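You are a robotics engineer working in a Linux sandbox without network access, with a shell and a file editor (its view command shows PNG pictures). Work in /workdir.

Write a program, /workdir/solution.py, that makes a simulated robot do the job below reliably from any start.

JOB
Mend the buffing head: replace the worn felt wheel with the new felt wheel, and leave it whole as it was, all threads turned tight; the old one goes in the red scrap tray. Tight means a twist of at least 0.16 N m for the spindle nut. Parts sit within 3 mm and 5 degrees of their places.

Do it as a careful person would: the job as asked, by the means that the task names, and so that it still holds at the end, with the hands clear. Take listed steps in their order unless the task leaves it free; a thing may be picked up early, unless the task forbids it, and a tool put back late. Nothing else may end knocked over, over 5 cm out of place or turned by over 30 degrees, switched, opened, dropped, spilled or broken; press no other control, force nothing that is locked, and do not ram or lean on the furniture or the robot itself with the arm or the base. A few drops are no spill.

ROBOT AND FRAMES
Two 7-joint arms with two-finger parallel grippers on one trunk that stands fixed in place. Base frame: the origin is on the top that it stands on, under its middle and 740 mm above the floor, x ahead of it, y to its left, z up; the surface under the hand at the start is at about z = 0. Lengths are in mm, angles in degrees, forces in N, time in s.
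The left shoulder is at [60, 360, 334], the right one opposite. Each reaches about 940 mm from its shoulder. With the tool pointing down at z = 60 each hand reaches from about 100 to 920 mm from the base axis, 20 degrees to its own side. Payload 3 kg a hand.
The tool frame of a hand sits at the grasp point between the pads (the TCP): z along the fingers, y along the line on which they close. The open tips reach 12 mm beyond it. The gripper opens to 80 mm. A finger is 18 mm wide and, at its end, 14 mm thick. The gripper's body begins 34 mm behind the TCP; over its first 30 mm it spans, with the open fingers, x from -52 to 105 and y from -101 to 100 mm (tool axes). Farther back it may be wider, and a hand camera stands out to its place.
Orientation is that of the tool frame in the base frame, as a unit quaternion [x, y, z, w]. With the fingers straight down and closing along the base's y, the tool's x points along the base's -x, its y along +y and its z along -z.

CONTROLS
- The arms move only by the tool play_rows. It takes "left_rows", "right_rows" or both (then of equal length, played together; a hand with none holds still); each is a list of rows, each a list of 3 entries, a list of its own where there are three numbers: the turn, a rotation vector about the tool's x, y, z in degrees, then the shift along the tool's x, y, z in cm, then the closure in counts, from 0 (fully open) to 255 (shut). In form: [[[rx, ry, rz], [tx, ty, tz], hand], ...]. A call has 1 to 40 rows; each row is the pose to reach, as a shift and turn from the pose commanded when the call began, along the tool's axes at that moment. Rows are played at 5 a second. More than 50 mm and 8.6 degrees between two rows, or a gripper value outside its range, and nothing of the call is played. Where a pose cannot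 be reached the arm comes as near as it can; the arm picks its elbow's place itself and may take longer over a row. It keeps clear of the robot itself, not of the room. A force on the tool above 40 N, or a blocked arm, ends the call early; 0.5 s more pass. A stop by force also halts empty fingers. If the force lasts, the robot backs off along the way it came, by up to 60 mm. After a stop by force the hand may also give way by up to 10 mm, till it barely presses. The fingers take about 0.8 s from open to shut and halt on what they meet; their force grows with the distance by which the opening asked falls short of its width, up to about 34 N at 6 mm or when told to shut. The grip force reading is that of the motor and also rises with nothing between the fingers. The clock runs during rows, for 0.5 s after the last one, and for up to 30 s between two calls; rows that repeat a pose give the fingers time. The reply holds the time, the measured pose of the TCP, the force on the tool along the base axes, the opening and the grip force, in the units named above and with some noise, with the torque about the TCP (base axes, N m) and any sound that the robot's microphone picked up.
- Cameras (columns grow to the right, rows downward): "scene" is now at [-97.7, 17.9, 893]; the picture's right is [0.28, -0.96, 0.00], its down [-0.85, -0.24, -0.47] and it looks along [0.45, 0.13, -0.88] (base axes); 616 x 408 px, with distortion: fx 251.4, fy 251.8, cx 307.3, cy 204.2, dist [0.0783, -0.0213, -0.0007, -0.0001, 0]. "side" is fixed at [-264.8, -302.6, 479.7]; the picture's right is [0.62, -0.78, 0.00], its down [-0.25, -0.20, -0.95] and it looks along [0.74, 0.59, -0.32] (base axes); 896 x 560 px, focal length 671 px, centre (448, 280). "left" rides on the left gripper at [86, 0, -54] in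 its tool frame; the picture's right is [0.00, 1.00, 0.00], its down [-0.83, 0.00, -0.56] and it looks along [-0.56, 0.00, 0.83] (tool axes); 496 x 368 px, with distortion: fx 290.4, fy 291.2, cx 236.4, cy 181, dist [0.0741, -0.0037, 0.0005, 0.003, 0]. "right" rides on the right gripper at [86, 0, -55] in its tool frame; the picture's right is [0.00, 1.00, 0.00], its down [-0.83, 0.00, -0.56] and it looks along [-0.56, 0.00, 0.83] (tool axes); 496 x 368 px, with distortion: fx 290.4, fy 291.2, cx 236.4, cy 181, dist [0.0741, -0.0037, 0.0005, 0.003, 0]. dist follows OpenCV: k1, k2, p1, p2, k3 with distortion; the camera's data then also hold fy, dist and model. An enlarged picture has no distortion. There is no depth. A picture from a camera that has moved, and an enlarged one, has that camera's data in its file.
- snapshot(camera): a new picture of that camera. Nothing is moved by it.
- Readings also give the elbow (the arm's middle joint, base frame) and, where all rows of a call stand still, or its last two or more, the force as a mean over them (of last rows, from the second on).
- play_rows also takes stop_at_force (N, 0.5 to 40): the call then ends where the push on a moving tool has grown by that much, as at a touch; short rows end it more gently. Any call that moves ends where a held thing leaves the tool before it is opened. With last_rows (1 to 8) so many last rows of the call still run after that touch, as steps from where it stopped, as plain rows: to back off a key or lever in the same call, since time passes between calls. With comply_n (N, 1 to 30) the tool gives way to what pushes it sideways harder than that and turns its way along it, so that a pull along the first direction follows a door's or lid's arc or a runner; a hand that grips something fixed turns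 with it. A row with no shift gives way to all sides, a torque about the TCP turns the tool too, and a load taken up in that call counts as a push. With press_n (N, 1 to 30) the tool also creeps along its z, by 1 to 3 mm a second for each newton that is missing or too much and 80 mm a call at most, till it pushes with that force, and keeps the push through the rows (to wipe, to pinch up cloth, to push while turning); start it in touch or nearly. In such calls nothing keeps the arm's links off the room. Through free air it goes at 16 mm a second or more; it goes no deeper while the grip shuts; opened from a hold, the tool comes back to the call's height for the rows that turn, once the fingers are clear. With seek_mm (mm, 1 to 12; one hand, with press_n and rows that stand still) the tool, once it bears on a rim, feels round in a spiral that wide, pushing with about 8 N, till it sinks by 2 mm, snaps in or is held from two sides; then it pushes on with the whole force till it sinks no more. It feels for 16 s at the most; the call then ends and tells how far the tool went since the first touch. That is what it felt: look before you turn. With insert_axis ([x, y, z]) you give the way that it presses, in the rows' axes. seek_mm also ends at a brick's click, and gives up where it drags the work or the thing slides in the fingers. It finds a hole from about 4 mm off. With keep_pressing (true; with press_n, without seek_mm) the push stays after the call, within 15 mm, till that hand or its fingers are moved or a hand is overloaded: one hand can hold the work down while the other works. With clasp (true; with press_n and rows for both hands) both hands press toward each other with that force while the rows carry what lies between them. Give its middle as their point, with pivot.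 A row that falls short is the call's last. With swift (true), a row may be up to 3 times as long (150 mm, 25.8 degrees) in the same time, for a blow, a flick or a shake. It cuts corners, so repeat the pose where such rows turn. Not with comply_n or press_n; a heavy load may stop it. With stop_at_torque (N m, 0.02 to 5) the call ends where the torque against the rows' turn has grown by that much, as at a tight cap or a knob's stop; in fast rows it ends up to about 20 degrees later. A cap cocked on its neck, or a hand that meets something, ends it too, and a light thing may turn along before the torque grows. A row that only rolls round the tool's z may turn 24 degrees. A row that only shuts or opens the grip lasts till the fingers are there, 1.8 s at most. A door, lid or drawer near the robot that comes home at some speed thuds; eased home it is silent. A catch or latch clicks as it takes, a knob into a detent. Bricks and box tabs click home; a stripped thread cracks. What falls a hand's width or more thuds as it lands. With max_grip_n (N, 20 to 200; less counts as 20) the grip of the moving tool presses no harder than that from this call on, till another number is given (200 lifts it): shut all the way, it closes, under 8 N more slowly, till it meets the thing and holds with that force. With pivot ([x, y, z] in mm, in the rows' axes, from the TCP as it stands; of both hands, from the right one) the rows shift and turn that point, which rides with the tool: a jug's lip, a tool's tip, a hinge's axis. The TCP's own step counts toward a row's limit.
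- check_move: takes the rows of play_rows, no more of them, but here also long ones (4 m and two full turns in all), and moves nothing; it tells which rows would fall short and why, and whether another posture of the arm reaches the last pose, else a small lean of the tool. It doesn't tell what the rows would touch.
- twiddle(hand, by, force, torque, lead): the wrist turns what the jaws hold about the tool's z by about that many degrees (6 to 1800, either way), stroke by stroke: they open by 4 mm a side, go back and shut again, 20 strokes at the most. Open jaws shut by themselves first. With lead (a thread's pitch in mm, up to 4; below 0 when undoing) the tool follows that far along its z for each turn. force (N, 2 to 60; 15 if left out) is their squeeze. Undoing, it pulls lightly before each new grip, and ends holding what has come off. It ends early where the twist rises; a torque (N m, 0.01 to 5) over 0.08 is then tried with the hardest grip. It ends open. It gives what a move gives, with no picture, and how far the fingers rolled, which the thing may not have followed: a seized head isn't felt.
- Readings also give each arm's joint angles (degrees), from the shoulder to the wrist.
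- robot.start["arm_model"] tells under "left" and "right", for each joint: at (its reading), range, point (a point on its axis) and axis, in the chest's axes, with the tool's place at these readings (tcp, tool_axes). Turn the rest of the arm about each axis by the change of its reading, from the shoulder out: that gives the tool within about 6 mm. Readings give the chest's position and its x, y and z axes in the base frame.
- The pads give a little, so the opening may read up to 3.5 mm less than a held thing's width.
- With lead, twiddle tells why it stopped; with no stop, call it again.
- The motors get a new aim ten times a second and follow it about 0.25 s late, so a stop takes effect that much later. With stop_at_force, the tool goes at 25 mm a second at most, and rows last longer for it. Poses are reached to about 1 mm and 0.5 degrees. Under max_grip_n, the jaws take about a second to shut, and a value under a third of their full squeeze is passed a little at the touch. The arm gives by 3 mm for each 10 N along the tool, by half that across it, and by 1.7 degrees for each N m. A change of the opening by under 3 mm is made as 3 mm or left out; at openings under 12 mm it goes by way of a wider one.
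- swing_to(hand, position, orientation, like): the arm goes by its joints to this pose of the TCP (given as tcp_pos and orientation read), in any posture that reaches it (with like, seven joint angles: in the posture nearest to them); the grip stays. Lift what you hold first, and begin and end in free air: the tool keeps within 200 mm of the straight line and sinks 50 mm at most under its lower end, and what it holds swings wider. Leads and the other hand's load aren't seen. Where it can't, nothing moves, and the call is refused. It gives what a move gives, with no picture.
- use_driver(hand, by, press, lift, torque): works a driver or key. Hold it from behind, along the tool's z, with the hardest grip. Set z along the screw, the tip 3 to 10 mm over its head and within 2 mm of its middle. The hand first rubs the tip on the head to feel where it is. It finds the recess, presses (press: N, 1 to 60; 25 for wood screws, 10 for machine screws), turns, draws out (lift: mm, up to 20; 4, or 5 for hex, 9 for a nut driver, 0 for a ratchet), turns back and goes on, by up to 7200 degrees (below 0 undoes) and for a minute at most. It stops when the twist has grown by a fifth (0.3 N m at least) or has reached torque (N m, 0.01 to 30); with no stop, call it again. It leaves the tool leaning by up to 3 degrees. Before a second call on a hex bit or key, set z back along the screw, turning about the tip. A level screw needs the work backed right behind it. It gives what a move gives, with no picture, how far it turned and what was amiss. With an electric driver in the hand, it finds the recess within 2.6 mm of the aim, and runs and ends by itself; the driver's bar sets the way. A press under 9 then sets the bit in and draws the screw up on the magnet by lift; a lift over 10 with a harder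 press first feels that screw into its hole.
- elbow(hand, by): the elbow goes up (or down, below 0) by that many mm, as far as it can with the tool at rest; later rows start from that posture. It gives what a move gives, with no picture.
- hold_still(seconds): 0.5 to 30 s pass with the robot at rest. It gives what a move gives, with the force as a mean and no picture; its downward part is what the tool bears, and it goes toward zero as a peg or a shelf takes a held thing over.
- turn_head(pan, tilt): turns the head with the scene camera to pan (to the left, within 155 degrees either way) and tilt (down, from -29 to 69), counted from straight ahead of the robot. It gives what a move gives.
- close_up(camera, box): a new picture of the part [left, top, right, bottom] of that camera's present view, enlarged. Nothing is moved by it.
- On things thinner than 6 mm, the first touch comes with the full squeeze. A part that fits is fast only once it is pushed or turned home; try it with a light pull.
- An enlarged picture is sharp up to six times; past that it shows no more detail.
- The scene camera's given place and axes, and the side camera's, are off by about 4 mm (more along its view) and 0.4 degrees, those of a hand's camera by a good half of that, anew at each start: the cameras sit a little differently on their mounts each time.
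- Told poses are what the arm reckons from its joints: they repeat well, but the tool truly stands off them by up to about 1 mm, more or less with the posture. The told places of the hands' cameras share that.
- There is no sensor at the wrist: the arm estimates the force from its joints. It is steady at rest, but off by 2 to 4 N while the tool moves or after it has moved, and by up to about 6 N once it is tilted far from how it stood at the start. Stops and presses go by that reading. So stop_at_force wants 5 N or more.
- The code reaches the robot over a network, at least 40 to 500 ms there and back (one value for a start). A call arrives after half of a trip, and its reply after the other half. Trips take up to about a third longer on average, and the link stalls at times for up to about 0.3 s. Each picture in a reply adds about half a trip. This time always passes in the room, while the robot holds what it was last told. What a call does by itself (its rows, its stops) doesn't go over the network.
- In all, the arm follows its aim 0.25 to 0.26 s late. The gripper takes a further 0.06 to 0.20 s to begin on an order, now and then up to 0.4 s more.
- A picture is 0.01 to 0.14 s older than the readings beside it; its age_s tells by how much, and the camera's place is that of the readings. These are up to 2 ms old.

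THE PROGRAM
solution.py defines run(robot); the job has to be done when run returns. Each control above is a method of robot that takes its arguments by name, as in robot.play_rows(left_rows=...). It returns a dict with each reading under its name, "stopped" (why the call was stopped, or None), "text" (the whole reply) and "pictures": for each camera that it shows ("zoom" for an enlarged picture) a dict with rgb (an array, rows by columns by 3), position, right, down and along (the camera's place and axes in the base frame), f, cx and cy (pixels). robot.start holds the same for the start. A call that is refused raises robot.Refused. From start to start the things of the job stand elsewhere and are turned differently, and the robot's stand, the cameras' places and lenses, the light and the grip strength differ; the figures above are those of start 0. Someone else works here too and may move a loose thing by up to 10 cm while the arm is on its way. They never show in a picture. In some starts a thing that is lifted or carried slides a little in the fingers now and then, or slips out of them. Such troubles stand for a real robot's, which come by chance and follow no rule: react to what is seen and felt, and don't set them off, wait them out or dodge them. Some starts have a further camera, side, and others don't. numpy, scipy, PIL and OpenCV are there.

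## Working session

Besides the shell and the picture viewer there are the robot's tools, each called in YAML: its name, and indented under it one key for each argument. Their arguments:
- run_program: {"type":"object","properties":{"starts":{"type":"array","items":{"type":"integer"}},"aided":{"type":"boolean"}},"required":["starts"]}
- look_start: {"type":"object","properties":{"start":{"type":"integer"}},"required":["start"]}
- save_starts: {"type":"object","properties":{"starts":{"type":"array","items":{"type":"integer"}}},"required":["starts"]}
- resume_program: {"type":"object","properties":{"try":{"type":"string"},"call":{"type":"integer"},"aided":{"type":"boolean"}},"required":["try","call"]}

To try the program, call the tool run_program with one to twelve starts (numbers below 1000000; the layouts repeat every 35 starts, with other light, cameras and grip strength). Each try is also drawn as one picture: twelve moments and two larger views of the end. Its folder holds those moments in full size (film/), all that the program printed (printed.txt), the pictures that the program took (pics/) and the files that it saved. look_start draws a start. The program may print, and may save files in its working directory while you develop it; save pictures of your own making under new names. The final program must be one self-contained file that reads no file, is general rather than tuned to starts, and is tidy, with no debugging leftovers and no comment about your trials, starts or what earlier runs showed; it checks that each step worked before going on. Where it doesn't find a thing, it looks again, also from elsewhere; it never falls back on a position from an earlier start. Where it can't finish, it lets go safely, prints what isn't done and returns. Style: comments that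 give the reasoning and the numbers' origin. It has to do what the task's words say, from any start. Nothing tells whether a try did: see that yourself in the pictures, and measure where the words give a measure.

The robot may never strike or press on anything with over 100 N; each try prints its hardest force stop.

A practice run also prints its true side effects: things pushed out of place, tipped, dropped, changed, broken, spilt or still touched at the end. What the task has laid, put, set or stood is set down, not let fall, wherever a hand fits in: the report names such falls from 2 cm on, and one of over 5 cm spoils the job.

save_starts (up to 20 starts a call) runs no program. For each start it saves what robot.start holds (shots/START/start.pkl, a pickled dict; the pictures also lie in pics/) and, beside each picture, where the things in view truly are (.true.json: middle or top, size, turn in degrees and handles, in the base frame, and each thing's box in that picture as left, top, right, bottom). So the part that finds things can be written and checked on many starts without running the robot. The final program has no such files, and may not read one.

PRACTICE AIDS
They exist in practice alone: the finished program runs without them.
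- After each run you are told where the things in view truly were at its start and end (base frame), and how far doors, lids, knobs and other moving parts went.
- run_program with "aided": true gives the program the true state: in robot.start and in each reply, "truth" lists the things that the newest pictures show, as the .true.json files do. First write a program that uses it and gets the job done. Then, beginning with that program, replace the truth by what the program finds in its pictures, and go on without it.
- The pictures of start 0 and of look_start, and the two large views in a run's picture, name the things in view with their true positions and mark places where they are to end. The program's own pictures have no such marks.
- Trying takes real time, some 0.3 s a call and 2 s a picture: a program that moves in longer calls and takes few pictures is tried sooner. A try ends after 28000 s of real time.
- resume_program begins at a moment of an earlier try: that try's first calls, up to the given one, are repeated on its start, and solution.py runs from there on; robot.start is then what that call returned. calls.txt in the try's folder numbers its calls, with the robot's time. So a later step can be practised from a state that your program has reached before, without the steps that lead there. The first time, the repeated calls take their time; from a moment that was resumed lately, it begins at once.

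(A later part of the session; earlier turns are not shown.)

run_program:
  starts: [17,161,197,240,247,284,320,356,392,428,464,500]
  aided: true

```text
start 17: the program ran to its end; ended at 686 s after 231 calls; force stops 0; side effects: none; picture: runs/016_start17/film.png
truly, at the start (base frame, mm): new felt wheel middle [276.0, 122.0, 10.0], turned 137.0 degrees; spacer collar middle [265.0, 260.0, 126.0], turned -90.0 degrees; cotton mop middle [265.0, 260.0, 143.0], turned -90.0 degrees; clamping flange middle [265.0, 260.0, 157.0], turned -90.0 degrees; spindle nut middle [265.0, 260.0, 169.0], turned -90.0 degrees; worn felt wheel middle [265.0, 260.0, 108.0], turned -90.0 degrees; red scrap tray top [131.0, 160.0, 4.0], turned 34.0 degrees; buffing head leaflet middle [467.0, 383.0, 133.0], turned -81.0 degrees
truly, at the end (base frame, mm): new felt wheel middle [265.0, 260.0, 108.0], turned 172.0 degrees; spacer collar middle [265.0, 260.0, 126.0], turned -91.0 degrees; cotton mop middle [265.0, 260.0, 143.0], turned -30.0 degrees; clamping flange middle [265.0, 260.0, 157.0], turned -76.0 degrees; spindle nut middle [265.0, 260.0, 169.0], turned 177.0 degrees; worn felt wheel middle [141.0, 148.0, 14.0], turned -134.0 degrees; red scrap tray top [131.0, 160.0, 4.0], turned 34.0 degrees; buffing head leaflet middle [467.0, 383.0, 133.0], turned -81.0 degrees; sunglasses leaflet middle [529.0, -430.0, 133.0], turned -90.0 degrees; lens rest middle [255.0, -630.0, 12.0], turned -90.0 degrees; black right-hand plug-in temple middle [336.0, -788.0, 79.0], turned -90.0 degrees
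, 184.8] -> [265.2, 259.0, 180.1] pitch 0.0 contrast 0.52 shows True | truth ([265.0, 260.0, 173.0], 0)
   #214   r move [265.2, 259.0, 199.1] -> err [0.0, -0.2, -0.8] yaw 71.8 lean 0.2 F [0.6, -0.6, 0.3] w 51.5  
   #215   r move [265.2, 259.0, 179.1] -> err [-0.1, 0.6, 0.1] yaw 71.7 lean -0.0 F [-0.7, -0.5, 0.8] w 51.5  
   #216 twiddle {'by': 1800, 'lead': 1.25, 'torque': 0.27} {'stopped': None, 't': 638.1, 'fingers rolled': 1000.0, 'strokes': 7} tcp [265.3, 259.9, 176.4] w 48.3 J [65, 28, 8, 103, -5, 50, 104]
   #217   r move [265.3, 259.9, 215.0] -> err [0.3, -0.5, -0.6] yaw -29.1 lean -0.4 F [-0.2, 0.1, 0.3] w 48.3  [65, 25, 8, 102, -5, 53, 104]
   #218   r move [265.2, 259.0, 215.0] -> err [0.1, 0.5, 0.2] yaw 71.9 lean -0.3 F [-0.3, 1.4, 0.1] w 48.3  [50, 27, 24, 102, -13, 54, 8]
   #220 FIT nut dof1 from [265.2, 259.0, 184.8] -> [265.2, 259.0, 177.1] pitch 0.0 contrast 0.58 shows True | truth ([265.0, 260.0, 170.0], 0)
   #221   r move [265.2, 259.0, 196.1] -> err [-0.1, 0.8, 0.6] yaw 71.9 lean 0.1 F [2.0, 0.6, 0.2] w 51.3  
   #222   r move [265.2, 259.0, 176.1] -> err [-0.1, -0.3, 0.0] yaw 71.9 lean 0.0 F [1.1, -0.6, 0.2] w 51.3  
      #223 STOP the twist at the wrist rose to the torque asked for
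   #223 twiddle {'by': 1800, 'lead': 1.25, 'torque': 0.27} {'stopped': 'the twist at the wrist rose to the torque asked for', 't': 672.8, 'fingers rolled': 155.0, 'strokes': 4} tcp [264.9, 259.9, 176.2] w 48.1 J [40, 34, 36, 102, -24, 52, -55]
   #224   r move [264.9, 259.9, 215.0] -> err [0.5, 0.0, 0.8] yaw 141.0 lean -0.3 F [0.8, -0.9, 1.5] w 48.1  [39, 30, 37, 101, -21, 56, -56]
      #225 TEXT right hand out of reach, approached as far as the arm can: row 1
   #226   r move [265.2, 259.0, 215.0] -> err [0.2, -0.4, -0.1] yaw 71.8 lean -0.0 F [0.9, -0.3, -0.2] w 48.1  [57, 26, 17, 102, -9, 54, 6]
   #228 FIT nut dof1 from [265.2, 259.0, 184.8] -> [265.2, 259.0, 177.0] pitch 0.0 contrast 0.60 shows True | truth ([265.0, 260.0, 169.0], 0)
#228 t=678 put_in_tray ['worn']
#228 t=678 look_from ['right', [280, 160]]
   #229   r move [280.0, 160.0, 330.0] -> err [0.2, 0.5, 1.2] yaw 0.1 lean 35.2 F [-0.8, -0.2, 1.4] w 51.1  [47, 14, 11, 101, 26, 86, 52]
   #230 look: tray [[130.5, 160.3], 33.69] {'worn': [140.3, 147.2, 4.0]}
The new wheel is on, the nut is tight and the worn wheel lies in the tray.
   #231   r move [390.0, -490.0, 400.0] -> err [-0.5, 0.1, -1.9] yaw 0.3 lean 0.2 F [0.7, -0.6, -0.9] w 51.1  [17, -44, -30, 143, -20, 78, -2]
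END t=686 calls=231

start 161: the program ran to its end; ended at 758 s after 243 calls; force stops 0; side effects: none; picture: runs/016_start161/film.png
truly, at the start (base frame, mm): new felt wheel middle [320.0, 31.0, 10.0], turned 122.0 degrees; spacer collar middle [365.0, 260.0, 126.0], turned -90.0 degrees; cotton mop middle [365.0, 260.0, 143.0], turned -90.0 degrees; clamping flange middle [365.0, 260.0, 157.0], turned -90.0 degrees; spindle nut middle [365.0, 260.0, 169.0], turned -90.0 degrees; worn felt wheel middle [365.0, 260.0, 108.0], turned -90.0 degrees; red scrap tray top [339.0, 434.0, 4.0], turned -80.0 degrees; red scrap tray middle [339.0, 434.0, 15.0], turned -80.0 degrees; buffing head leaflet middle [562.0, 204.0, 133.0], turned -88.0 degrees
truly, at the end (base frame, mm): new felt wheel middle [365.0, 260.0, 108.0], turned 155.0 degrees; spacer collar middle [365.0, 260.0, 126.0], turned 1.0 degrees; cotton mop middle [365.0, 260.0, 143.0], turned -90.0 degrees; clamping flange middle [365.0, 260.0, 157.0], turned -90.0 degrees; spindle nut middle [365.0, 260.0, 169.0], turned 171.0 degrees; worn felt wheel middle [349.0, 436.0, 14.0], turned -58.0 degrees; red scrap tray top [339.0, 434.0, 4.0], turned -80.0 degrees; red scrap tray middle [339.0, 434.0, 15.0], turned -80.0 degrees; sunglasses leaflet middle [629.0, -430.0, 133.0], turned -90.0 degrees; lens rest middle [355.0, -630.0, 12.0], turned -90.0 degrees; black right-hand plug-in temple middle [436.0, -788.0, 79.0], turned -90.0 degrees
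r [-0.6, -0.1, -0.7] yaw 63.9 lean -0.0 F [-0.5, 0.3, 0.1] w 51.5  
   #226   r move [364.7, 259.4, 180.2] -> err [0.3, 0.0, 0.1] yaw 63.9 lean -0.1 F [-0.5, -0.7, 1.2] w 51.5  
   #227 twiddle {'by': 1800, 'lead': 1.25, 'torque': 0.27} {'stopped': None, 't': 703.4, 'fingers rolled': 1000.0, 'strokes': 7} tcp [365.1, 260.2, 176.6] w 48.0 J [62, 34, 2, 92, -2, 53, 102]
   #228   r move [365.1, 260.2, 215.0] -> err [-0.2, 0.2, 0.1] yaw -36.8 lean 0.1 F [-1.0, -0.2, -0.4] w 48.0  [62, 32, 3, 91, -2, 57, 102]
   #229   r move [364.7, 259.4, 215.0] -> err [0.5, 0.0, 0.0] yaw 63.8 lean -0.2 F [-0.5, -0.7, 1.4] w 48.0  [48, 33, 20, 91, -12, 58, 7]
   #231 FIT nut dof1 from [364.7, 259.4, 184.8] -> [364.7, 259.4, 177.4] pitch 0.0 contrast 0.59 shows True | truth ([365.0, 260.0, 170.0], 0)
   #232   r move [364.7, 259.4, 196.4] -> err [-0.1, -0.1, 0.1] yaw 63.9 lean -0.0 F [-0.1, -0.8, 1.6] w 51.1  
   #233   r move [364.7, 259.4, 176.4] -> err [0.1, -0.1, -0.5] yaw 63.9 lean -0.0 F [-0.7, -0.9, 0.7] w 51.1  
      #234 STOP the twist at the wrist rose to the torque asked for
   #234 twiddle {'by': 1800, 'lead': 1.25, 'torque': 0.27} {'stopped': 'the twist at the wrist rose to the torque asked for', 't': 739.9, 'fingers rolled': 155.0, 'strokes': 4} tcp [366.0, 259.5, 175.2] w 48.0 J [38, 39, 32, 92, -23, 56, -59]
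   #235   r move [366.0, 259.5, 215.0] -> err [0.4, -0.7, -0.3] yaw 136.2 lean -0.3 F [0.4, -0.1, -0.2] w 48.0  [37, 36, 33, 91, -22, 60, -60]
      #236 TEXT right hand out of reach, approached as far as the arm can: row 1
   #237   r move [364.7, 259.4, 215.0] -> err [-0.1, 0.3, 0.2] yaw 63.8 lean -0.1 F [-0.6, -1.0, 0.2] w 48.0  [53, 32, 13, 92, -8, 57, 4]
   #239 FIT nut dof1 from [364.7, 259.4, 184.8] -> [364.7, 259.4, 177.3] pitch 0.0 contrast 0.61 shows True | truth ([365.0, 260.0, 169.0], 0)
#239 t=747 put_in_tray ['worn']
#239 t=747 look_from ['left', [400, 330]]
   #240   r move [389.8, -490.0, 400.0] -> err [-2.9, 0.5, 2.1] yaw 0.2 lean -0.3 F [-0.5, 0.1, -0.3] w 51.1  [10, -43, -26, 143, -17, 77, -5]
   #241   l move [400.0, 330.0, 330.0] -> err [-1.1, 0.7, 0.4] yaw 0.1 lean 35.2 F [-0.2, -0.4, -1.8] w 43.7  [-10, -13, 13, 131, 4, 97, 1]
   #242 look: tray [[338.4, 433.4], 99.78] {'worn': [348.4, 436.1, 4.0]}
The new wheel is on, the nut is tight and the worn wheel lies in the tray.
   #243   l move [390.0, 490.0, 400.0] -> err [0.7, 0.1, 0.7] yaw -0.3 lean -0.2 F [-0.2, -1.5, -0.1] w 43.7  [-17, -37, -4, 143, -2, 74, -20]
END t=758 calls=243

start 197: the program ran to its end; ended at 679 s after 230 calls; force stops 0; side effects: none; picture: runs/016_start197/film.png
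truly, at the start (base frame, mm): new felt wheel middle [187.0, 195.0, 10.0], turned -34.0 degrees; spacer collar middle [365.0, 210.0, 126.0], turned -90.0 degrees; cotton mop middle [365.0, 210.0, 143.0], turned -90.0 degrees; clamping flange middle [365.0, 210.0, 157.0], turned -90.0 degrees; spindle nut middle [365.0, 210.0, 169.0], turned -90.0 degrees; worn felt wheel middle [365.0, 210.0, 108.0], turned -90.0 degrees; red scrap tray top [365.0, 372.0, 4.0], turned -90.0 degrees; buffing head leaflet middle [595.0, 234.0, 133.0], turned -83.0 degrees; red scrap tray middle [365.0, 372.0, 15.0], turned -90.0 degrees
truly, at the end (base frame, mm): new felt wheel middle [365.0, 210.0, 108.0], turned -39.0 degrees; spacer collar middle [365.0, 210.0, 126.0], turned -91.0 degrees; cotton mop middle [365.0, 210.0, 143.0], turned -89.0 degrees; clamping flange middle [365.0, 210.0, 157.0], turned -90.0 degrees; spindle nut middle [365.0, 210.0, 169.0], turned 171.0 degrees; worn felt wheel middle [379.0, 372.0, 14.0], turned -62.0 degrees; red scrap tray top [365.0, 372.0, 4.0], turned -90.0 degrees; sunglasses leaflet middle [629.0, -480.0, 133.0], turned -90.0 degrees; red scrap tray middle [365.0, 372.0, 15.0], turned -90.0 degrees; lens rest middle [355.0, -680.0, 12.0], turned -90.0 degrees; black sunglass front middle [355.0, -265.0, 24.0], turned -90.0 degrees; brown sunglass front middle [429.0, -265.0, 24.0], turned -90.0 degrees
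[0.1, -0.2, -0.1] yaw 61.4 lean -0.0 F [-0.9, 0.3, 2.1] w 51.7  
   #213   r move [365.2, 209.6, 179.8] -> err [-0.1, 0.4, -0.1] yaw 62.0 lean 0.1 F [0.6, -0.3, -0.2] w 51.7  
   #214 twiddle {'by': 1800, 'lead': 1.25, 'torque': 0.27} {'stopped': None, 't': 627.0, 'fingers rolled': 1000.0, 'strokes': 7} tcp [365.1, 209.9, 177.6] w 48.1 J [57, 27, 5, 105, -3, 47, 102]
   #215   r move [365.1, 209.9, 215.0] -> err [-0.3, -0.5, -0.6] yaw -38.2 lean -0.0 F [-1.4, 0.7, 0.6] w 48.1  [57, 24, 5, 104, -3, 53, 102]
   #216   r move [365.2, 209.6, 215.0] -> err [0.6, 0.3, 0.6] yaw 61.7 lean -0.1 F [-1.6, 0.2, 0.1] w 48.1  [43, 25, 21, 103, -11, 53, 7]
   #218 FIT nut dof1 from [365.2, 209.6, 184.8] -> [365.2, 209.6, 177.5] pitch 0.0 contrast 0.56 shows True | truth ([365.0, 210.0, 170.0], 0)
   #219   r move [365.2, 209.6, 196.5] -> err [-0.4, 0.3, -0.3] yaw 61.5 lean 0.4 F [-0.9, -0.4, 0.9] w 51.0  
   #220   r move [365.2, 209.6, 176.5] -> err [0.0, -0.3, -0.3] yaw 62.0 lean -0.5 F [-1.6, 1.1, 1.4] w 51.0  
      #221 STOP the twist at the wrist rose to the torque asked for
   #221 twiddle {'by': 1800, 'lead': 1.25, 'torque': 0.27} {'stopped': 'the twist at the wrist rose to the torque asked for', 't': 662.4, 'fingers rolled': 154.0, 'strokes': 4} tcp [365.1, 210.0, 175.5] w 48.3 J [32, 32, 34, 104, -22, 50, -62]
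   #222   r move [365.1, 210.0, 215.0] -> err [-0.1, -0.4, 0.2] yaw 137.9 lean -0.6 F [-0.4, 0.4, -0.3] w 48.3  [30, 28, 36, 103, -19, 54, -64]
      #223 TEXT right hand out of reach, approached as far as the arm can: row 1
   #224   r move [365.2, 209.6, 215.0] -> err [-0.1, 0.1, -0.3] yaw 61.6 lean -0.0 F [-0.6, 0.3, 1.3] w 48.3  [49, 24, 14, 104, -7, 53, 5]
   #226 FIT nut dof1 from [365.2, 209.6, 184.8] -> [365.2, 209.6, 176.7] pitch 0.0 contrast 0.59 shows True | truth ([365.0, 210.0, 169.0], 0)
#226 t=668 put_in_tray ['worn']
#226 t=668 look_from ['left', [330, 120]]
   #227   r move [390.1, -490.0, 400.0] -> err [-1.9, 0.7, 1.8] yaw 0.0 lean -0.3 F [-0.5, 0.7, 0.3] w 51.2  [7, -41, -23, 143, -15, 76, -7]
   #228   l move [330.0, 120.0, 330.0] -> err [1.2, -0.2, -1.4] yaw 0.1 lean 34.8 F [-2.3, 0.8, -0.8] w 44.1  [10, -14, 21, 132, 20, 93, 24]
   #229 look: tray [[367.0, 368.0], 90.0] {'worn': [380.7, 371.5, 4.0]}
The new wheel is on, the nut is tight and the worn wheel lies in the tray.
   #230   l move [390.1, 490.0, 400.0] -> err [-0.7, 0.9, -1.5] yaw -0.1 lean -0.0 F [1.2, 0.2, -1.6] w 44.1  [-8, -38, -11, 144, -7, 74, -15]
END t=679 calls=230

start 240: the program ran to its end; ended at 741 s after 242 calls; force stops 0; side effects: none; picture: runs/016_start240/film.png
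truly, at the start (base frame, mm): new felt wheel middle [206.0, 114.0, 10.0], turned -112.0 degrees; spacer collar middle [365.0, 260.0, 126.0], turned -90.0 degrees; cotton mop middle [365.0, 260.0, 143.0], turned -90.0 degrees; clamping flange middle [365.0, 260.0, 157.0], turned -90.0 degrees; spindle nut middle [365.0, 260.0, 169.0], turned -90.0 degrees; worn felt wheel middle [365.0, 260.0, 108.0], turned -90.0 degrees; red scrap tray top [304.0, 471.0, 4.0], turned -124.0 degrees; buffing head leaflet middle [557.0, 231.0, 133.0], turned -103.0 degrees; red scrap tray middle [304.0, 471.0, 15.0], turned -124.0 degrees
truly, at the end (base frame, mm): new felt wheel middle [365.0, 260.0, 108.0], turned -71.0 degrees; spacer collar middle [365.0, 260.0, 126.0], turned -94.0 degrees; cotton mop middle [365.0, 260.0, 143.0], turned -90.0 degrees; clamping flange middle [365.0, 260.0, 157.0], turned -90.0 degrees; spindle nut middle [365.0, 260.0, 169.0], turned 168.0 degrees; worn felt wheel middle [316.0, 464.0, 14.0], turned -95.0 degrees; red scrap tray top [304.0, 471.0, 4.0], turned -124.0 degrees; sunglasses leaflet middle [629.0, -430.0, 133.0], turned -90.0 degrees; red scrap tray middle [304.0, 471.0, 15.0], turned -124.0 degrees; lens rest middle [355.0, -630.0, 12.0], turned -90.0 degrees; buffing head leaflet middle [557.0, 231.0, 133.0], turned -103.0 degrees; black right-hand plug-in temple middle [436.0, -788.0, 79.0], turned -90.0 degrees
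60.2, 199.6] -> err [-0.2, 0.2, -0.0] yaw 63.9 lean -0.1 F [-0.6, 1.9, 1.0] w 51.7  
   #225   r move [363.2, 260.2, 179.6] -> err [0.4, -0.1, -0.6] yaw 63.9 lean 0.2 F [0.3, 2.2, 1.2] w 51.7  
   #226 twiddle {'by': 1800, 'lead': 1.25, 'torque': 0.27} {'stopped': None, 't': 687.1, 'fingers rolled': 1000.0, 'strokes': 7} tcp [363.8, 260.5, 175.0] w 48.4 J [62, 34, 3, 93, -1, 52, 102]
   #227   r move [363.8, 260.5, 215.0] -> err [-0.2, 0.3, -0.5] yaw -37.1 lean 0.1 F [-0.9, 2.3, -0.7] w 48.4  [62, 32, 3, 91, -2, 58, 102]
   #228   r move [363.2, 260.2, 215.0] -> err [0.8, 0.2, 0.2] yaw 64.2 lean 0.1 F [0.1, 0.6, 0.3] w 48.4  [48, 33, 20, 91, -12, 58, 7]
   #230 FIT nut dof1 from [363.2, 260.2, 184.8] -> [363.2, 260.2, 176.9] pitch 0.0 contrast 0.54 shows True | truth ([365.0, 260.0, 170.0], 0)
   #231   r move [363.2, 260.2, 196.0] -> err [-0.0, 0.0, 0.8] yaw 63.6 lean -0.2 F [0.5, 1.0, 1.2] w 51.3  
   #232   r move [363.2, 260.2, 176.0] -> err [0.2, -0.5, -0.8] yaw 64.2 lean 0.1 F [-0.2, 1.1, 1.6] w 51.3  
      #233 STOP the twist at the wrist rose to the torque asked for
   #233 twiddle {'by': 1800, 'lead': 1.25, 'torque': 0.27} {'stopped': 'the twist at the wrist rose to the torque asked for', 't': 724.8, 'fingers rolled': 165.0, 'strokes': 4} tcp [364.1, 260.5, 174.2] w 47.5 J [40, 39, 30, 92, -22, 56, -48]
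   #234   r move [364.1, 260.5, 215.0] -> err [0.6, -0.2, 0.4] yaw 124.5 lean 0.0 F [0.5, 2.8, 0.5] w 47.5  [39, 36, 31, 90, -20, 60, -49]
      #235 TEXT right hand out of reach, approached as far as the arm can: row 1
   #236   r move [363.2, 260.2, 215.0] -> err [-0.2, -0.1, 0.5] yaw 63.8 lean 0.1 F [-0.9, 2.4, 0.8] w 47.5  [54, 32, 12, 91, -8, 58, 5]
   #238 FIT nut dof1 from [363.2, 260.2, 184.8] -> [363.2, 260.2, 176.6] pitch 0.0 contrast 0.57 shows True | truth ([365.0, 260.0, 169.0], 0)
#238 t=731 put_in_tray ['worn']
#238 t=731 look_from ['left', [400, 330]]
   #239   r move [390.0, -490.0, 400.0] -> err [-1.7, -0.6, -2.6] yaw 0.0 lean 0.0 F [0.8, 2.5, -0.3] w 51.7  [11, -42, -26, 143, -18, 76, -5]
   #240   l move [400.0, 330.0, 330.0] -> err [0.1, -0.7, -0.9] yaw 0.2 lean 34.7 F [1.2, -0.2, -0.4] w 43.6  [0, -13, 4, 131, 2, 96, 3]
   #241 look: tray [[304.0, 470.0], 56.31] {'worn': [315.4, 463.0, 4.0]}
The new wheel is on, the nut is tight and the worn wheel lies in the tray.
   #242   l move [390.0, 490.0, 400.0] -> err [0.3, 1.4, -0.9] yaw -0.2 lean -0.0 F [-0.7, 0.3, -0.6] w 43.6  [-9, -38, -11, 143, -6, 74, -16]
END t=741 calls=242

start 247: the program ran to its end; ended at 499 s after 165 calls; force stops 0; side effects: none; picture: runs/016_start247/film.png
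truly, at the start (base frame, mm): new felt wheel middle [430.0, 29.0, 10.0], turned 131.0 degrees; spacer collar middle [365.0, 210.0, 126.0], turned -90.0 degrees; cotton mop middle [365.0, 210.0, 143.0], turned -90.0 degrees; clamping flange middle [365.0, 210.0, 157.0], turned -90.0 degrees; spindle nut middle [365.0, 210.0, 169.0], turned -90.0 degrees; worn felt wheel middle [365.0, 210.0, 108.0], turned -90.0 degrees; red scrap tray top [314.0, 439.0, 4.0], turned -95.0 degrees; buffing head leaflet middle [606.0, 95.0, 133.0], turned -89.0 degrees; red scrap tray middle [314.0, 439.0, 15.0], turned -95.0 degrees
truly, at the end (base frame, mm): new felt wheel middle [365.0, 210.0, 108.0], turned 128.0 degrees; spacer collar middle [367.0, 305.0, 12.0], turned -31.0 degrees; cotton mop middle [180.0, 132.0, 9.0], turned 29.0 degrees; clamping flange middle [324.0, -35.0, 5.0], turned -101.0 degrees; spindle nut middle [277.0, 84.0, 8.0], turned 167.0 degrees; worn felt wheel middle [326.0, 438.0, 14.0], turned -63.0 degrees; red scrap tray top [314.0, 439.0, 4.0], turned -95.0 degrees; sunglasses leaflet middle [629.0, -480.0, 133.0], turned -90.0 degrees; red scrap tray middle [314.0, 439.0, 15.0], turned -95.0 degrees; lens rest middle [355.0, -680.0, 12.0], turned -90.0 degrees; black sunglass front middle [355.0, -265.0, 24.0], turned -90.0 degrees; brown sunglass front middle [429.0, -265.0, 24.0], turned -90.0 degrees
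, 4]
   #158 look: tray [[313.4, 437.9], 84.64] {'nut': [277.1, 84.4, 0.0], 'flange': [324.0, -36.4, 0.0], 'mop': [179.7, 130.9, 0.0], 'collar': [366.0, 304.5, 0.0], 'worn': [325.3, 436.8, 4.0]}
   #158 choose ['left', 38.0, 'collar'] -> None
   #158 choose ['left', 0, 'collar'] -> None
   #158 choose ['left', 20, 'collar'] -> None
   #158 choose ['right', 0, 'collar'] -> None
   #158 choose ['right', 20, 'collar'] -> None
   #158 choose ['right', 38.0, 'collar'] -> None
#158 t=485 look_from ['left', [401.0, 304.5]]
   #159   l move [401.0, 304.5, 330.0] -> err [1.0, -0.3, 0.5] yaw 0.2 lean 34.9 F [-0.1, 0.8, 0.7] w 76.0  [-5, -12, 11, 130, 6, 96, 4]
   #160 look: tray [[312.9, 438.0], 84.96] {'nut': [277.2, 84.2, 0.0], 'flange': [324.0, -36.4, 0.0], 'mop': [179.7, 130.7, 0.0], 'collar': [366.7, 304.7, 0.0], 'worn': [325.3, 437.2, 4.0]}
   #160 choose ['left', 38.0, 'collar'] -> None
   #160 choose ['left', 0, 'collar'] -> None
   #160 choose ['left', 20, 'collar'] -> None
   #160 choose ['right', 0, 'collar'] -> None
   #160 choose ['right', 20, 'collar'] -> None
   #160 choose ['right', 38.0, 'collar'] -> None
#160 t=488 look_from ['left', [401.7, 304.7]]
   #161   l move [401.7, 304.7, 330.0] -> err [-1.1, 0.1, 0.4] yaw 0.2 lean 34.9 F [0.4, 0.6, -0.3] w 76.0  [-5, -13, 11, 131, 6, 96, 4]
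   #162 look: tray [[313.7, 437.5], 85.76] {'nut': [277.2, 83.5, 0.0], 'flange': [324.0, -36.4, 0.0], 'mop': [179.9, 130.8, 0.0], 'collar': [366.5, 304.5, 0.0], 'worn': [325.5, 436.5, 4.0]}
   #162 choose ['left', 38.0, 'collar'] -> None
   #162 choose ['left', 0, 'collar'] -> None
   #162 choose ['left', 20, 'collar'] -> None
   #162 choose ['right', 0, 'collar'] -> None
   #162 choose ['right', 20, 'collar'] -> None
   #162 choose ['right', 38.0, 'collar'] -> None
#162 t=492 look_from ['left', [401.5, 304.5]]
   #163   l move [401.5, 304.5, 330.0] -> err [0.7, -0.6, -0.6] yaw -0.3 lean 35.2 F [-0.5, 3.0, -0.3] w 76.0  [-5, -12, 11, 130, 5, 96, 4]
   #164 look: tray [[313.2, 437.6], 85.03] {'nut': [277.1, 83.4, 0.0], 'flange': [324.0, -36.4, 0.0], 'mop': [180.0, 130.3, 0.0], 'collar': [366.0, 303.5, 0.0], 'worn': [325.1, 436.4, 4.0]}
Stopped at the spacer collar: no hand gets at it.
Not done: fit the spacer collar; fit the cotton mop; fit the clamping flange; fit the spindle nut; check on the worn felt wheel.
   #165   l move [390.0, 490.0, 400.0] -> err [-1.0, 1.2, 0.0] yaw 0.3 lean 0.0 F [-0.7, 0.6, -0.6] w 76.0  [-14, -37, -7, 143, -4, 74, -18]
END t=498 calls=165

start 284: the program ran to its end; ended at 680 s after 231 calls; force stops 0; side effects: none; picture: runs/016_start284/film.png
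truly, at the start (base frame, mm): new felt wheel middle [249.0, 88.0, 10.0], turned 88.0 degrees; spacer collar middle [365.0, 210.0, 126.0], turned -90.0 degrees; cotton mop middle [365.0, 210.0, 143.0], turned -90.0 degrees; clamping flange middle [365.0, 210.0, 157.0], turned -90.0 degrees; spindle nut middle [365.0, 210.0, 169.0], turned -90.0 degrees; worn felt wheel middle [365.0, 210.0, 108.0], turned -90.0 degrees; red scrap tray top [259.0, 353.0, 4.0], turned -128.0 degrees; buffing head leaflet middle [554.0, 135.0, 133.0], turned -96.0 degrees
truly, at the end (base frame, mm): new felt wheel middle [365.0, 210.0, 108.0], turned 146.0 degrees; spacer collar middle [365.0, 210.0, 126.0], turned -90.0 degrees; cotton mop middle [365.0, 210.0, 143.0], turned -91.0 degrees; clamping flange middle [365.0, 210.0, 157.0], turned -90.0 degrees; spindle nut middle [365.0, 210.0, 169.0], turned 173.0 degrees; worn felt wheel middle [268.0, 347.0, 14.0], turned -82.0 degrees; red scrap tray top [259.0, 353.0, 4.0], turned -128.0 degrees; sunglasses leaflet middle [629.0, -480.0, 133.0], turned -90.0 degrees; red scrap tray middle [259.0, 353.0, 15.0], turned -128.0 degrees; lens rest middle [355.0, -680.0, 12.0], turned -90.0 degrees; black sunglass front middle [355.0, -265.0, 24.0], turned -90.0 degrees; brown sunglass front middle [429.0, -265.0, 24.0], turned -90.0 degrees
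rr [0.2, -0.0, -0.4] yaw 61.8 lean -0.1 F [0.0, 0.6, 0.0] w 51.3  
   #214   r move [365.3, 209.9, 180.0] -> err [0.0, -0.0, 0.5] yaw 62.2 lean 0.2 F [-0.3, -0.3, -0.1] w 51.3  
   #215 twiddle {'by': 1800, 'lead': 1.25, 'torque': 0.27} {'stopped': None, 't': 628.1, 'fingers rolled': 1000.0, 'strokes': 7} tcp [365.7, 209.6, 177.9] w 47.9 J [57, 27, 6, 105, -3, 48, 102]
   #216   r move [365.7, 209.6, 215.0] -> err [-0.3, -0.2, 0.3] yaw -38.6 lean 0.5 F [-0.3, 0.3, -0.7] w 47.9  [56, 24, 6, 104, -2, 53, 102]
   #217   r move [365.3, 209.9, 215.0] -> err [0.9, 0.5, -0.1] yaw 62.1 lean 0.1 F [-1.2, 0.0, -0.3] w 47.9  [43, 26, 21, 103, -12, 54, 7]
   #219 FIT nut dof1 from [365.3, 209.9, 184.8] -> [365.3, 209.9, 177.8] pitch 0.0 contrast 0.58 shows True | truth ([365.0, 210.0, 170.0], 0)
   #220   r move [365.3, 209.9, 196.8] -> err [0.0, -0.3, -0.7] yaw 62.0 lean -0.1 F [-0.6, 0.5, 0.7] w 51.0  
   #221   r move [365.3, 209.9, 176.8] -> err [-0.2, 0.3, 0.3] yaw 62.0 lean 0.4 F [-0.9, 0.9, 1.0] w 51.0  
      #222 STOP the twist at the wrist rose to the torque asked for
   #222 twiddle {'by': 1800, 'lead': 1.25, 'torque': 0.27} {'stopped': 'the twist at the wrist rose to the torque asked for', 't': 663.1, 'fingers rolled': 168.0, 'strokes': 4} tcp [365.7, 209.2, 176.1] w 48.6 J [32, 32, 33, 104, -21, 50, -55]
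   #223   r move [365.7, 209.2, 215.0] -> err [0.2, -0.4, -0.1] yaw 129.9 lean -0.4 F [-1.4, -0.1, -1.3] w 48.6  [31, 28, 34, 103, -18, 54, -57]
      #224 TEXT right hand out of reach, approached as far as the arm can: row 1
   #225   r move [365.3, 209.9, 215.0] -> err [0.1, -0.7, 0.1] yaw 61.8 lean 0.2 F [-0.4, -0.8, -0.2] w 48.6  [48, 25, 15, 104, -8, 53, 5]
   #227 FIT nut dof1 from [365.3, 209.9, 184.8] -> [365.3, 209.9, 176.9] pitch 0.0 contrast 0.60 shows True | truth ([365.0, 210.0, 169.0], 0)
#227 t=669 put_in_tray ['worn']
#227 t=669 look_from ['left', [330, 120]]
   #228   r move [389.8, -490.0, 400.0] -> err [-0.0, 0.6, -1.0] yaw -0.1 lean 0.2 F [-0.1, 0.2, -0.7] w 51.3  [7, -41, -23, 143, -15, 76, -7]
   #229   l move [330.0, 120.0, 330.0] -> err [-0.8, -0.9, 0.8] yaw -0.2 lean 34.9 F [-1.0, 0.1, 1.3] w 44.2  [-16, -19, 44, 132, 26, 96, 17]
   #230 look: tray [[256.7, 353.8], 52.59] {'worn': [265.8, 349.6, 4.0]}
The new wheel is on, the nut is tight and the worn wheel lies in the tray.
   #231   l move [390.0, 490.0, 400.0] -> err [-1.0, 0.8, 0.1] yaw 0.0 lean 0.1 F [-0.2, 0.6, 0.8] w 44.2  [-32, -38, 8, 143, 5, 74, -26]
END t=680 calls=231

start 320: the program ran to its end; ended at 696 s after 229 calls; force stops 0; side effects: none; picture: runs/016_start320/film.png
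truly, at the start (base frame, mm): new felt wheel middle [431.0, 18.0, 10.0], turned -96.0 degrees; spacer collar middle [365.0, 210.0, 126.0], turned -90.0 degrees; cotton mop middle [365.0, 210.0, 143.0], turned -90.0 degrees; clamping flange middle [365.0, 210.0, 157.0], turned -90.0 degrees; spindle nut middle [365.0, 210.0, 169.0], turned -90.0 degrees; worn felt wheel middle [365.0, 210.0, 108.0], turned -90.0 degrees; red scrap tray top [334.0, 413.0, 4.0], turned -69.0 degrees; buffing head leaflet middle [621.0, 139.0, 133.0], turned -92.0 degrees
truly, at the end (base frame, mm): new felt wheel middle [365.0, 210.0, 108.0], turned 10.0 degrees; spacer collar middle [365.0, 210.0, 126.0], turned -105.0 degrees; cotton mop middle [365.0, 210.0, 143.0], turned -102.0 degrees; clamping flange middle [365.0, 210.0, 157.0], turned -90.0 degrees; spindle nut middle [365.0, 210.0, 169.0], turned 179.0 degrees; worn felt wheel middle [346.0, 418.0, 14.0], turned -53.0 degrees; red scrap tray top [334.0, 413.0, 4.0], turned -69.0 degrees; sunglasses leaflet middle [629.0, -480.0, 133.0], turned -90.0 degrees; red scrap tray middle [334.0, 413.0, 15.0], turned -69.0 degrees; lens rest middle [355.0, -680.0, 12.0], turned -90.0 degrees; black sunglass front middle [355.0, -265.0, 24.0], turned -90.0 degrees; brown sunglass front middle [429.0, -265.0, 24.0], turned -90.0 degrees
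r [-0.6, 0.1, 0.0] yaw 62.0 lean -0.1 F [-0.6, -0.1, -0.2] w 51.6  
   #212   r move [364.3, 209.3, 179.4] -> err [-0.1, 0.0, 0.3] yaw 61.5 lean 0.3 F [0.4, -1.1, 0.4] w 51.6  
   #213 twiddle {'by': 1800, 'lead': 1.25, 'torque': 0.27} {'stopped': None, 't': 642.2, 'fingers rolled': 1000.0, 'strokes': 7} tcp [364.3, 210.0, 175.7] w 47.8 J [57, 27, 5, 106, -2, 47, 102]
   #214   r move [364.3, 210.0, 215.0] -> err [0.0, -0.5, 0.2] yaw -38.8 lean 0.4 F [0.0, -0.2, -1.4] w 47.8  [57, 24, 5, 104, -2, 52, 102]
   #215   r move [364.3, 209.3, 215.0] -> err [0.1, -0.1, -0.3] yaw 61.8 lean 0.3 F [0.0, -1.1, -0.4] w 47.8  [43, 25, 21, 103, -11, 54, 7]
   #217 FIT nut dof1 from [364.3, 209.3, 184.8] -> [364.3, 209.3, 176.8] pitch 0.0 contrast 0.52 shows True | truth ([365.0, 210.0, 170.0], 0)
   #218   r move [364.3, 209.3, 196.0] -> err [0.4, -0.3, 0.1] yaw 61.7 lean 0.0 F [-0.2, -2.7, 0.8] w 51.6  
   #219   r move [364.3, 209.3, 176.0] -> err [-0.2, 0.0, -0.1] yaw 61.8 lean -0.1 F [-0.1, -1.1, 0.3] w 51.6  
      #220 STOP the twist at the wrist rose to the torque asked for
   #220 twiddle {'by': 1800, 'lead': 1.25, 'torque': 0.27} {'stopped': 'the twist at the wrist rose to the torque asked for', 't': 677.2, 'fingers rolled': 154.0, 'strokes': 4} tcp [364.4, 210.1, 175.2] w 48.6 J [32, 32, 33, 104, -22, 50, -60]
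   #221   r move [364.4, 210.1, 215.0] -> err [0.0, -0.2, 0.1] yaw 135.5 lean 0.3 F [0.2, -1.6, -0.4] w 48.6  [31, 28, 35, 103, -20, 55, -61]
      #222 TEXT right hand out of reach, approached as far as the arm can: row 1
   #223   r move [364.3, 209.3, 215.0] -> err [0.3, 0.4, 0.2] yaw 61.5 lean -0.0 F [0.1, -0.2, -0.5] w 48.6  [48, 24, 15, 104, -8, 53, 5]
   #225 FIT nut dof1 from [364.3, 209.3, 184.8] -> [364.3, 209.3, 176.4] pitch 0.0 contrast 0.55 shows True | truth ([365.0, 210.0, 169.0], 0)
#225 t=683 put_in_tray ['worn']
#225 t=683 look_from ['left', [330, 120]]
   #226   r move [389.8, -490.2, 400.0] -> err [0.5, -1.0, -0.7] yaw 0.1 lean 0.2 F [0.3, -0.7, -1.2] w 51.6  [8, -41, -24, 143, -16, 76, -7]
   #227   l move [330.0, 120.0, 330.0] -> err [0.5, 0.4, -1.4] yaw -0.1 lean 34.9 F [-3.1, -0.6, -1.1] w 43.7  [10, -14, 20, 133, 21, 93, 23]
   #228 look: tray [[336.4, 407.4], 110.7] {'worn': [345.2, 420.1, 4.0]}
The new wheel is on, the nut is tight and the worn wheel lies in the tray.
   #229   l move [390.0, 489.8, 400.0] -> err [-0.6, -0.3, 0.7] yaw 0.2 lean 0.3 F [1.2, -0.5, -1.8] w 43.7  [-8, -38, -11, 143, -7, 74, -14]
END t=696 calls=229

start 356: the program ran to its end; ended at 683 s after 231 calls; force stops 0; side effects: none; picture: runs/016_start356/film.png
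truly, at the start (base frame, mm): new felt wheel middle [263.0, -5.0, 10.0], turned -39.0 degrees; spacer collar middle [365.0, 210.0, 126.0], turned -90.0 degrees; cotton mop middle [365.0, 210.0, 143.0], turned -90.0 degrees; clamping flange middle [365.0, 210.0, 157.0], turned -90.0 degrees; spindle nut middle [365.0, 210.0, 169.0], turned -90.0 degrees; worn felt wheel middle [365.0, 210.0, 108.0], turned -90.0 degrees; buffing head leaflet middle [603.0, 116.0, 133.0], turned -98.0 degrees; red scrap tray middle [294.0, 420.0, 15.0], turned -128.0 degrees
truly, at the end (base frame, mm): new felt wheel middle [365.0, 210.0, 108.0], turned -5.0 degrees; spacer collar middle [365.0, 210.0, 126.0], turned -99.0 degrees; cotton mop middle [365.0, 210.0, 143.0], turned -101.0 degrees; clamping flange middle [365.0, 210.0, 157.0], turned -90.0 degrees; spindle nut middle [365.0, 210.0, 169.0], turned 172.0 degrees; worn felt wheel middle [305.0, 413.0, 14.0], turned -82.0 degrees; red scrap tray top [294.0, 420.0, 4.0], turned -128.0 degrees; sunglasses leaflet middle [629.0, -480.0, 133.0], turned -90.0 degrees; red scrap tray middle [294.0, 420.0, 15.0], turned -128.0 degrees; lens rest middle [355.0, -680.0, 12.0], turned -90.0 degrees; black sunglass front middle [355.0, -265.0, 24.0], turned -90.0 degrees; brown sunglass front middle [429.0, -265.0, 24.0], turned -90.0 degrees
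> err [0.0, 0.3, -0.2] yaw 61.8 lean -0.1 F [1.2, 0.9, 0.5] w 51.4  
   #214   r move [365.8, 210.0, 179.4] -> err [-0.2, 0.1, 0.0] yaw 62.0 lean -0.1 F [-0.3, 1.2, -0.4] w 51.4  
   #215 twiddle {'by': 1800, 'lead': 1.25, 'torque': 0.27} {'stopped': None, 't': 631.4, 'fingers rolled': 1000.0, 'strokes': 7} tcp [365.4, 209.7, 176.5] w 47.9 J [57, 27, 5, 105, -3, 47, 102]
   #216   r move [365.4, 209.7, 215.0] -> err [0.0, -0.1, -0.7] yaw -38.2 lean 0.1 F [-1.1, 0.7, 0.0] w 47.9  [57, 24, 5, 104, -2, 52, 102]
   #217   r move [365.8, 210.0, 215.0] -> err [0.1, -0.3, 0.5] yaw 61.8 lean 0.1 F [-1.7, 1.6, 0.3] w 47.9  [43, 25, 21, 103, -11, 53, 7]
   #219 FIT nut dof1 from [365.8, 210.0, 184.8] -> [365.8, 210.0, 177.2] pitch 0.0 contrast 0.58 shows True | truth ([365.0, 210.0, 170.0], 0)
   #220   r move [365.8, 210.0, 196.2] -> err [-0.4, 0.3, -0.2] yaw 61.8 lean 0.1 F [-0.6, 1.4, 0.6] w 51.1  
   #221   r move [365.8, 210.0, 176.2] -> err [-0.3, 0.1, -0.2] yaw 61.8 lean -0.1 F [-0.6, 0.5, 0.9] w 51.1  
      #222 STOP the twist at the wrist rose to the torque asked for
   #222 twiddle {'by': 1800, 'lead': 1.25, 'torque': 0.27} {'stopped': 'the twist at the wrist rose to the torque asked for', 't': 666.5, 'fingers rolled': 161.0, 'strokes': 4} tcp [365.8, 209.3, 175.4] w 48.6 J [33, 31, 32, 104, -20, 50, -54]
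   #223   r move [365.8, 209.3, 215.0] -> err [0.3, -0.6, 0.3] yaw 128.6 lean -0.6 F [-2.2, 1.8, -0.7] w 48.6  [32, 28, 34, 103, -18, 54, -56]
      #224 TEXT right hand out of reach, approached as far as the arm can: row 1
   #225   r move [365.8, 210.0, 215.0] -> err [-0.3, 0.1, 0.1] yaw 61.8 lean -0.1 F [-1.5, 2.5, 0.1] w 48.6  [52, 24, 11, 104, -6, 52, 4]
   #227 FIT nut dof1 from [365.8, 210.0, 184.8] -> [365.8, 210.0, 176.7] pitch 0.0 contrast 0.60 shows True | truth ([365.0, 210.0, 169.0], 0)
#227 t=672 put_in_tray ['worn']
#227 t=672 look_from ['left', [330, 120]]
   #228   r move [389.9, -490.0, 400.0] -> err [0.4, 0.0, -0.8] yaw 0.2 lean -0.0 F [-0.3, 1.3, 0.5] w 51.4  [11, -42, -26, 143, -17, 76, -5]
   #229   l move [330.0, 120.0, 330.0] -> err [-0.9, -0.3, -1.0] yaw -0.2 lean 35.0 F [-1.3, -0.1, 1.8] w 43.8  [-12, -18, 41, 132, 25, 96, 19]
   #230 look: tray [[295.7, 413.8], 52.13] {'worn': [307.2, 410.2, 4.0]}
The new wheel is on, the nut is tight and the worn wheel lies in the tray.
   #231   l move [390.1, 490.0, 400.0] -> err [-1.0, 1.1, -1.8] yaw 0.0 lean 0.1 F [0.7, -1.9, 0.0] w 43.8  [-27, -37, 4, 144, 3, 74, -25]
END t=683 calls=231

start 392: the program ran to its end; ended at 696 s after 239 calls; force stops 0; side effects: none; picture: runs/016_start392/film.png
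truly, at the start (base frame, mm): new felt wheel middle [221.0, 83.0, 10.0], turned 65.0 degrees; spacer collar middle [365.0, 210.0, 126.0], turned -90.0 degrees; cotton mop middle [365.0, 210.0, 143.0], turned -90.0 degrees; clamping flange middle [365.0, 210.0, 157.0], turned -90.0 degrees; spindle nut middle [365.0, 210.0, 169.0], turned -90.0 degrees; worn felt wheel middle [365.0, 210.0, 108.0], turned -90.0 degrees; red scrap tray top [283.0, 383.0, 4.0], turned -113.0 degrees; buffing head leaflet middle [557.0, 156.0, 133.0], turned -98.0 degrees; red scrap tray middle [283.0, 383.0, 15.0], turned -113.0 degrees
truly, at the end (base frame, mm): new felt wheel middle [365.0, 210.0, 108.0], turned 105.0 degrees; spacer collar middle [365.0, 210.0, 126.0], turned -82.0 degrees; cotton mop middle [365.0, 210.0, 143.0], turned -95.0 degrees; clamping flange middle [365.0, 210.0, 157.0], turned -104.0 degrees; spindle nut middle [365.0, 210.0, 169.0], turned 179.0 degrees; worn felt wheel middle [293.0, 380.0, 14.0], turned -75.0 degrees; red scrap tray top [283.0, 383.0, 4.0], turned -113.0 degrees; sunglasses leaflet middle [629.0, -480.0, 133.0], turned -90.0 degrees; red scrap tray middle [283.0, 383.0, 15.0], turned -113.0 degrees; lens rest middle [355.0, -680.0, 12.0], turned -90.0 degrees; black sunglass front middle [355.0, -265.0, 24.0], turned -90.0 degrees; brown sunglass front middle [429.0, -265.0, 24.0], turned -90.0 degrees
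7] -> err [0.2, -0.2, 0.1] yaw 61.8 lean -0.2 F [-1.0, 0.4, 0.6] w 51.3  
   #222   r move [363.5, 209.2, 179.7] -> err [-0.5, -0.4, -0.1] yaw 61.8 lean 0.2 F [-0.7, 0.8, 0.7] w 51.3  
   #223 twiddle {'by': 1800, 'lead': 1.25, 'torque': 0.27} {'stopped': None, 't': 642.5, 'fingers rolled': 1000.0, 'strokes': 7} tcp [365.1, 209.7, 177.0] w 47.9 J [57, 27, 5, 104, -3, 50, 102]
   #224   r move [365.1, 209.7, 215.0] -> err [0.4, -0.6, 0.0] yaw -38.7 lean -0.1 F [0.1, 0.6, 1.4] w 47.9  [57, 24, 6, 104, -3, 52, 102]
   #225   r move [363.5, 209.2, 215.0] -> err [-0.3, 0.1, -0.1] yaw 61.8 lean 0.1 F [1.9, 1.6, -0.3] w 47.9  [43, 25, 21, 104, -11, 53, 7]
   #227 FIT nut dof1 from [363.5, 209.2, 184.8] -> [363.5, 209.2, 177.3] pitch 0.0 contrast 0.64 shows True | truth ([365.0, 210.0, 170.0], 0)
   #228   r move [363.5, 209.2, 196.3] -> err [0.0, -0.3, 0.4] yaw 61.8 lean 0.2 F [-0.3, 0.1, 0.6] w 52.0  
   #229   r move [363.5, 209.2, 176.3] -> err [0.2, 0.0, -0.0] yaw 61.8 lean -0.1 F [1.2, 0.7, 0.1] w 52.0  
      #230 STOP the twist at the wrist rose to the torque asked for
   #230 twiddle {'by': 1800, 'lead': 1.25, 'torque': 0.27} {'stopped': 'the twist at the wrist rose to the torque asked for', 't': 678.3, 'fingers rolled': 165.0, 'strokes': 4} tcp [365.2, 209.3, 176.3] w 48.6 J [32, 32, 33, 104, -22, 51, -60]
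   #231   r move [365.2, 209.3, 215.0] -> err [-0.1, -0.1, 0.6] yaw 136.0 lean 0.2 F [-1.4, 0.7, -1.2] w 48.6  [31, 28, 35, 103, -20, 55, -62]
      #232 TEXT right hand out of reach, approached as far as the arm can: row 1
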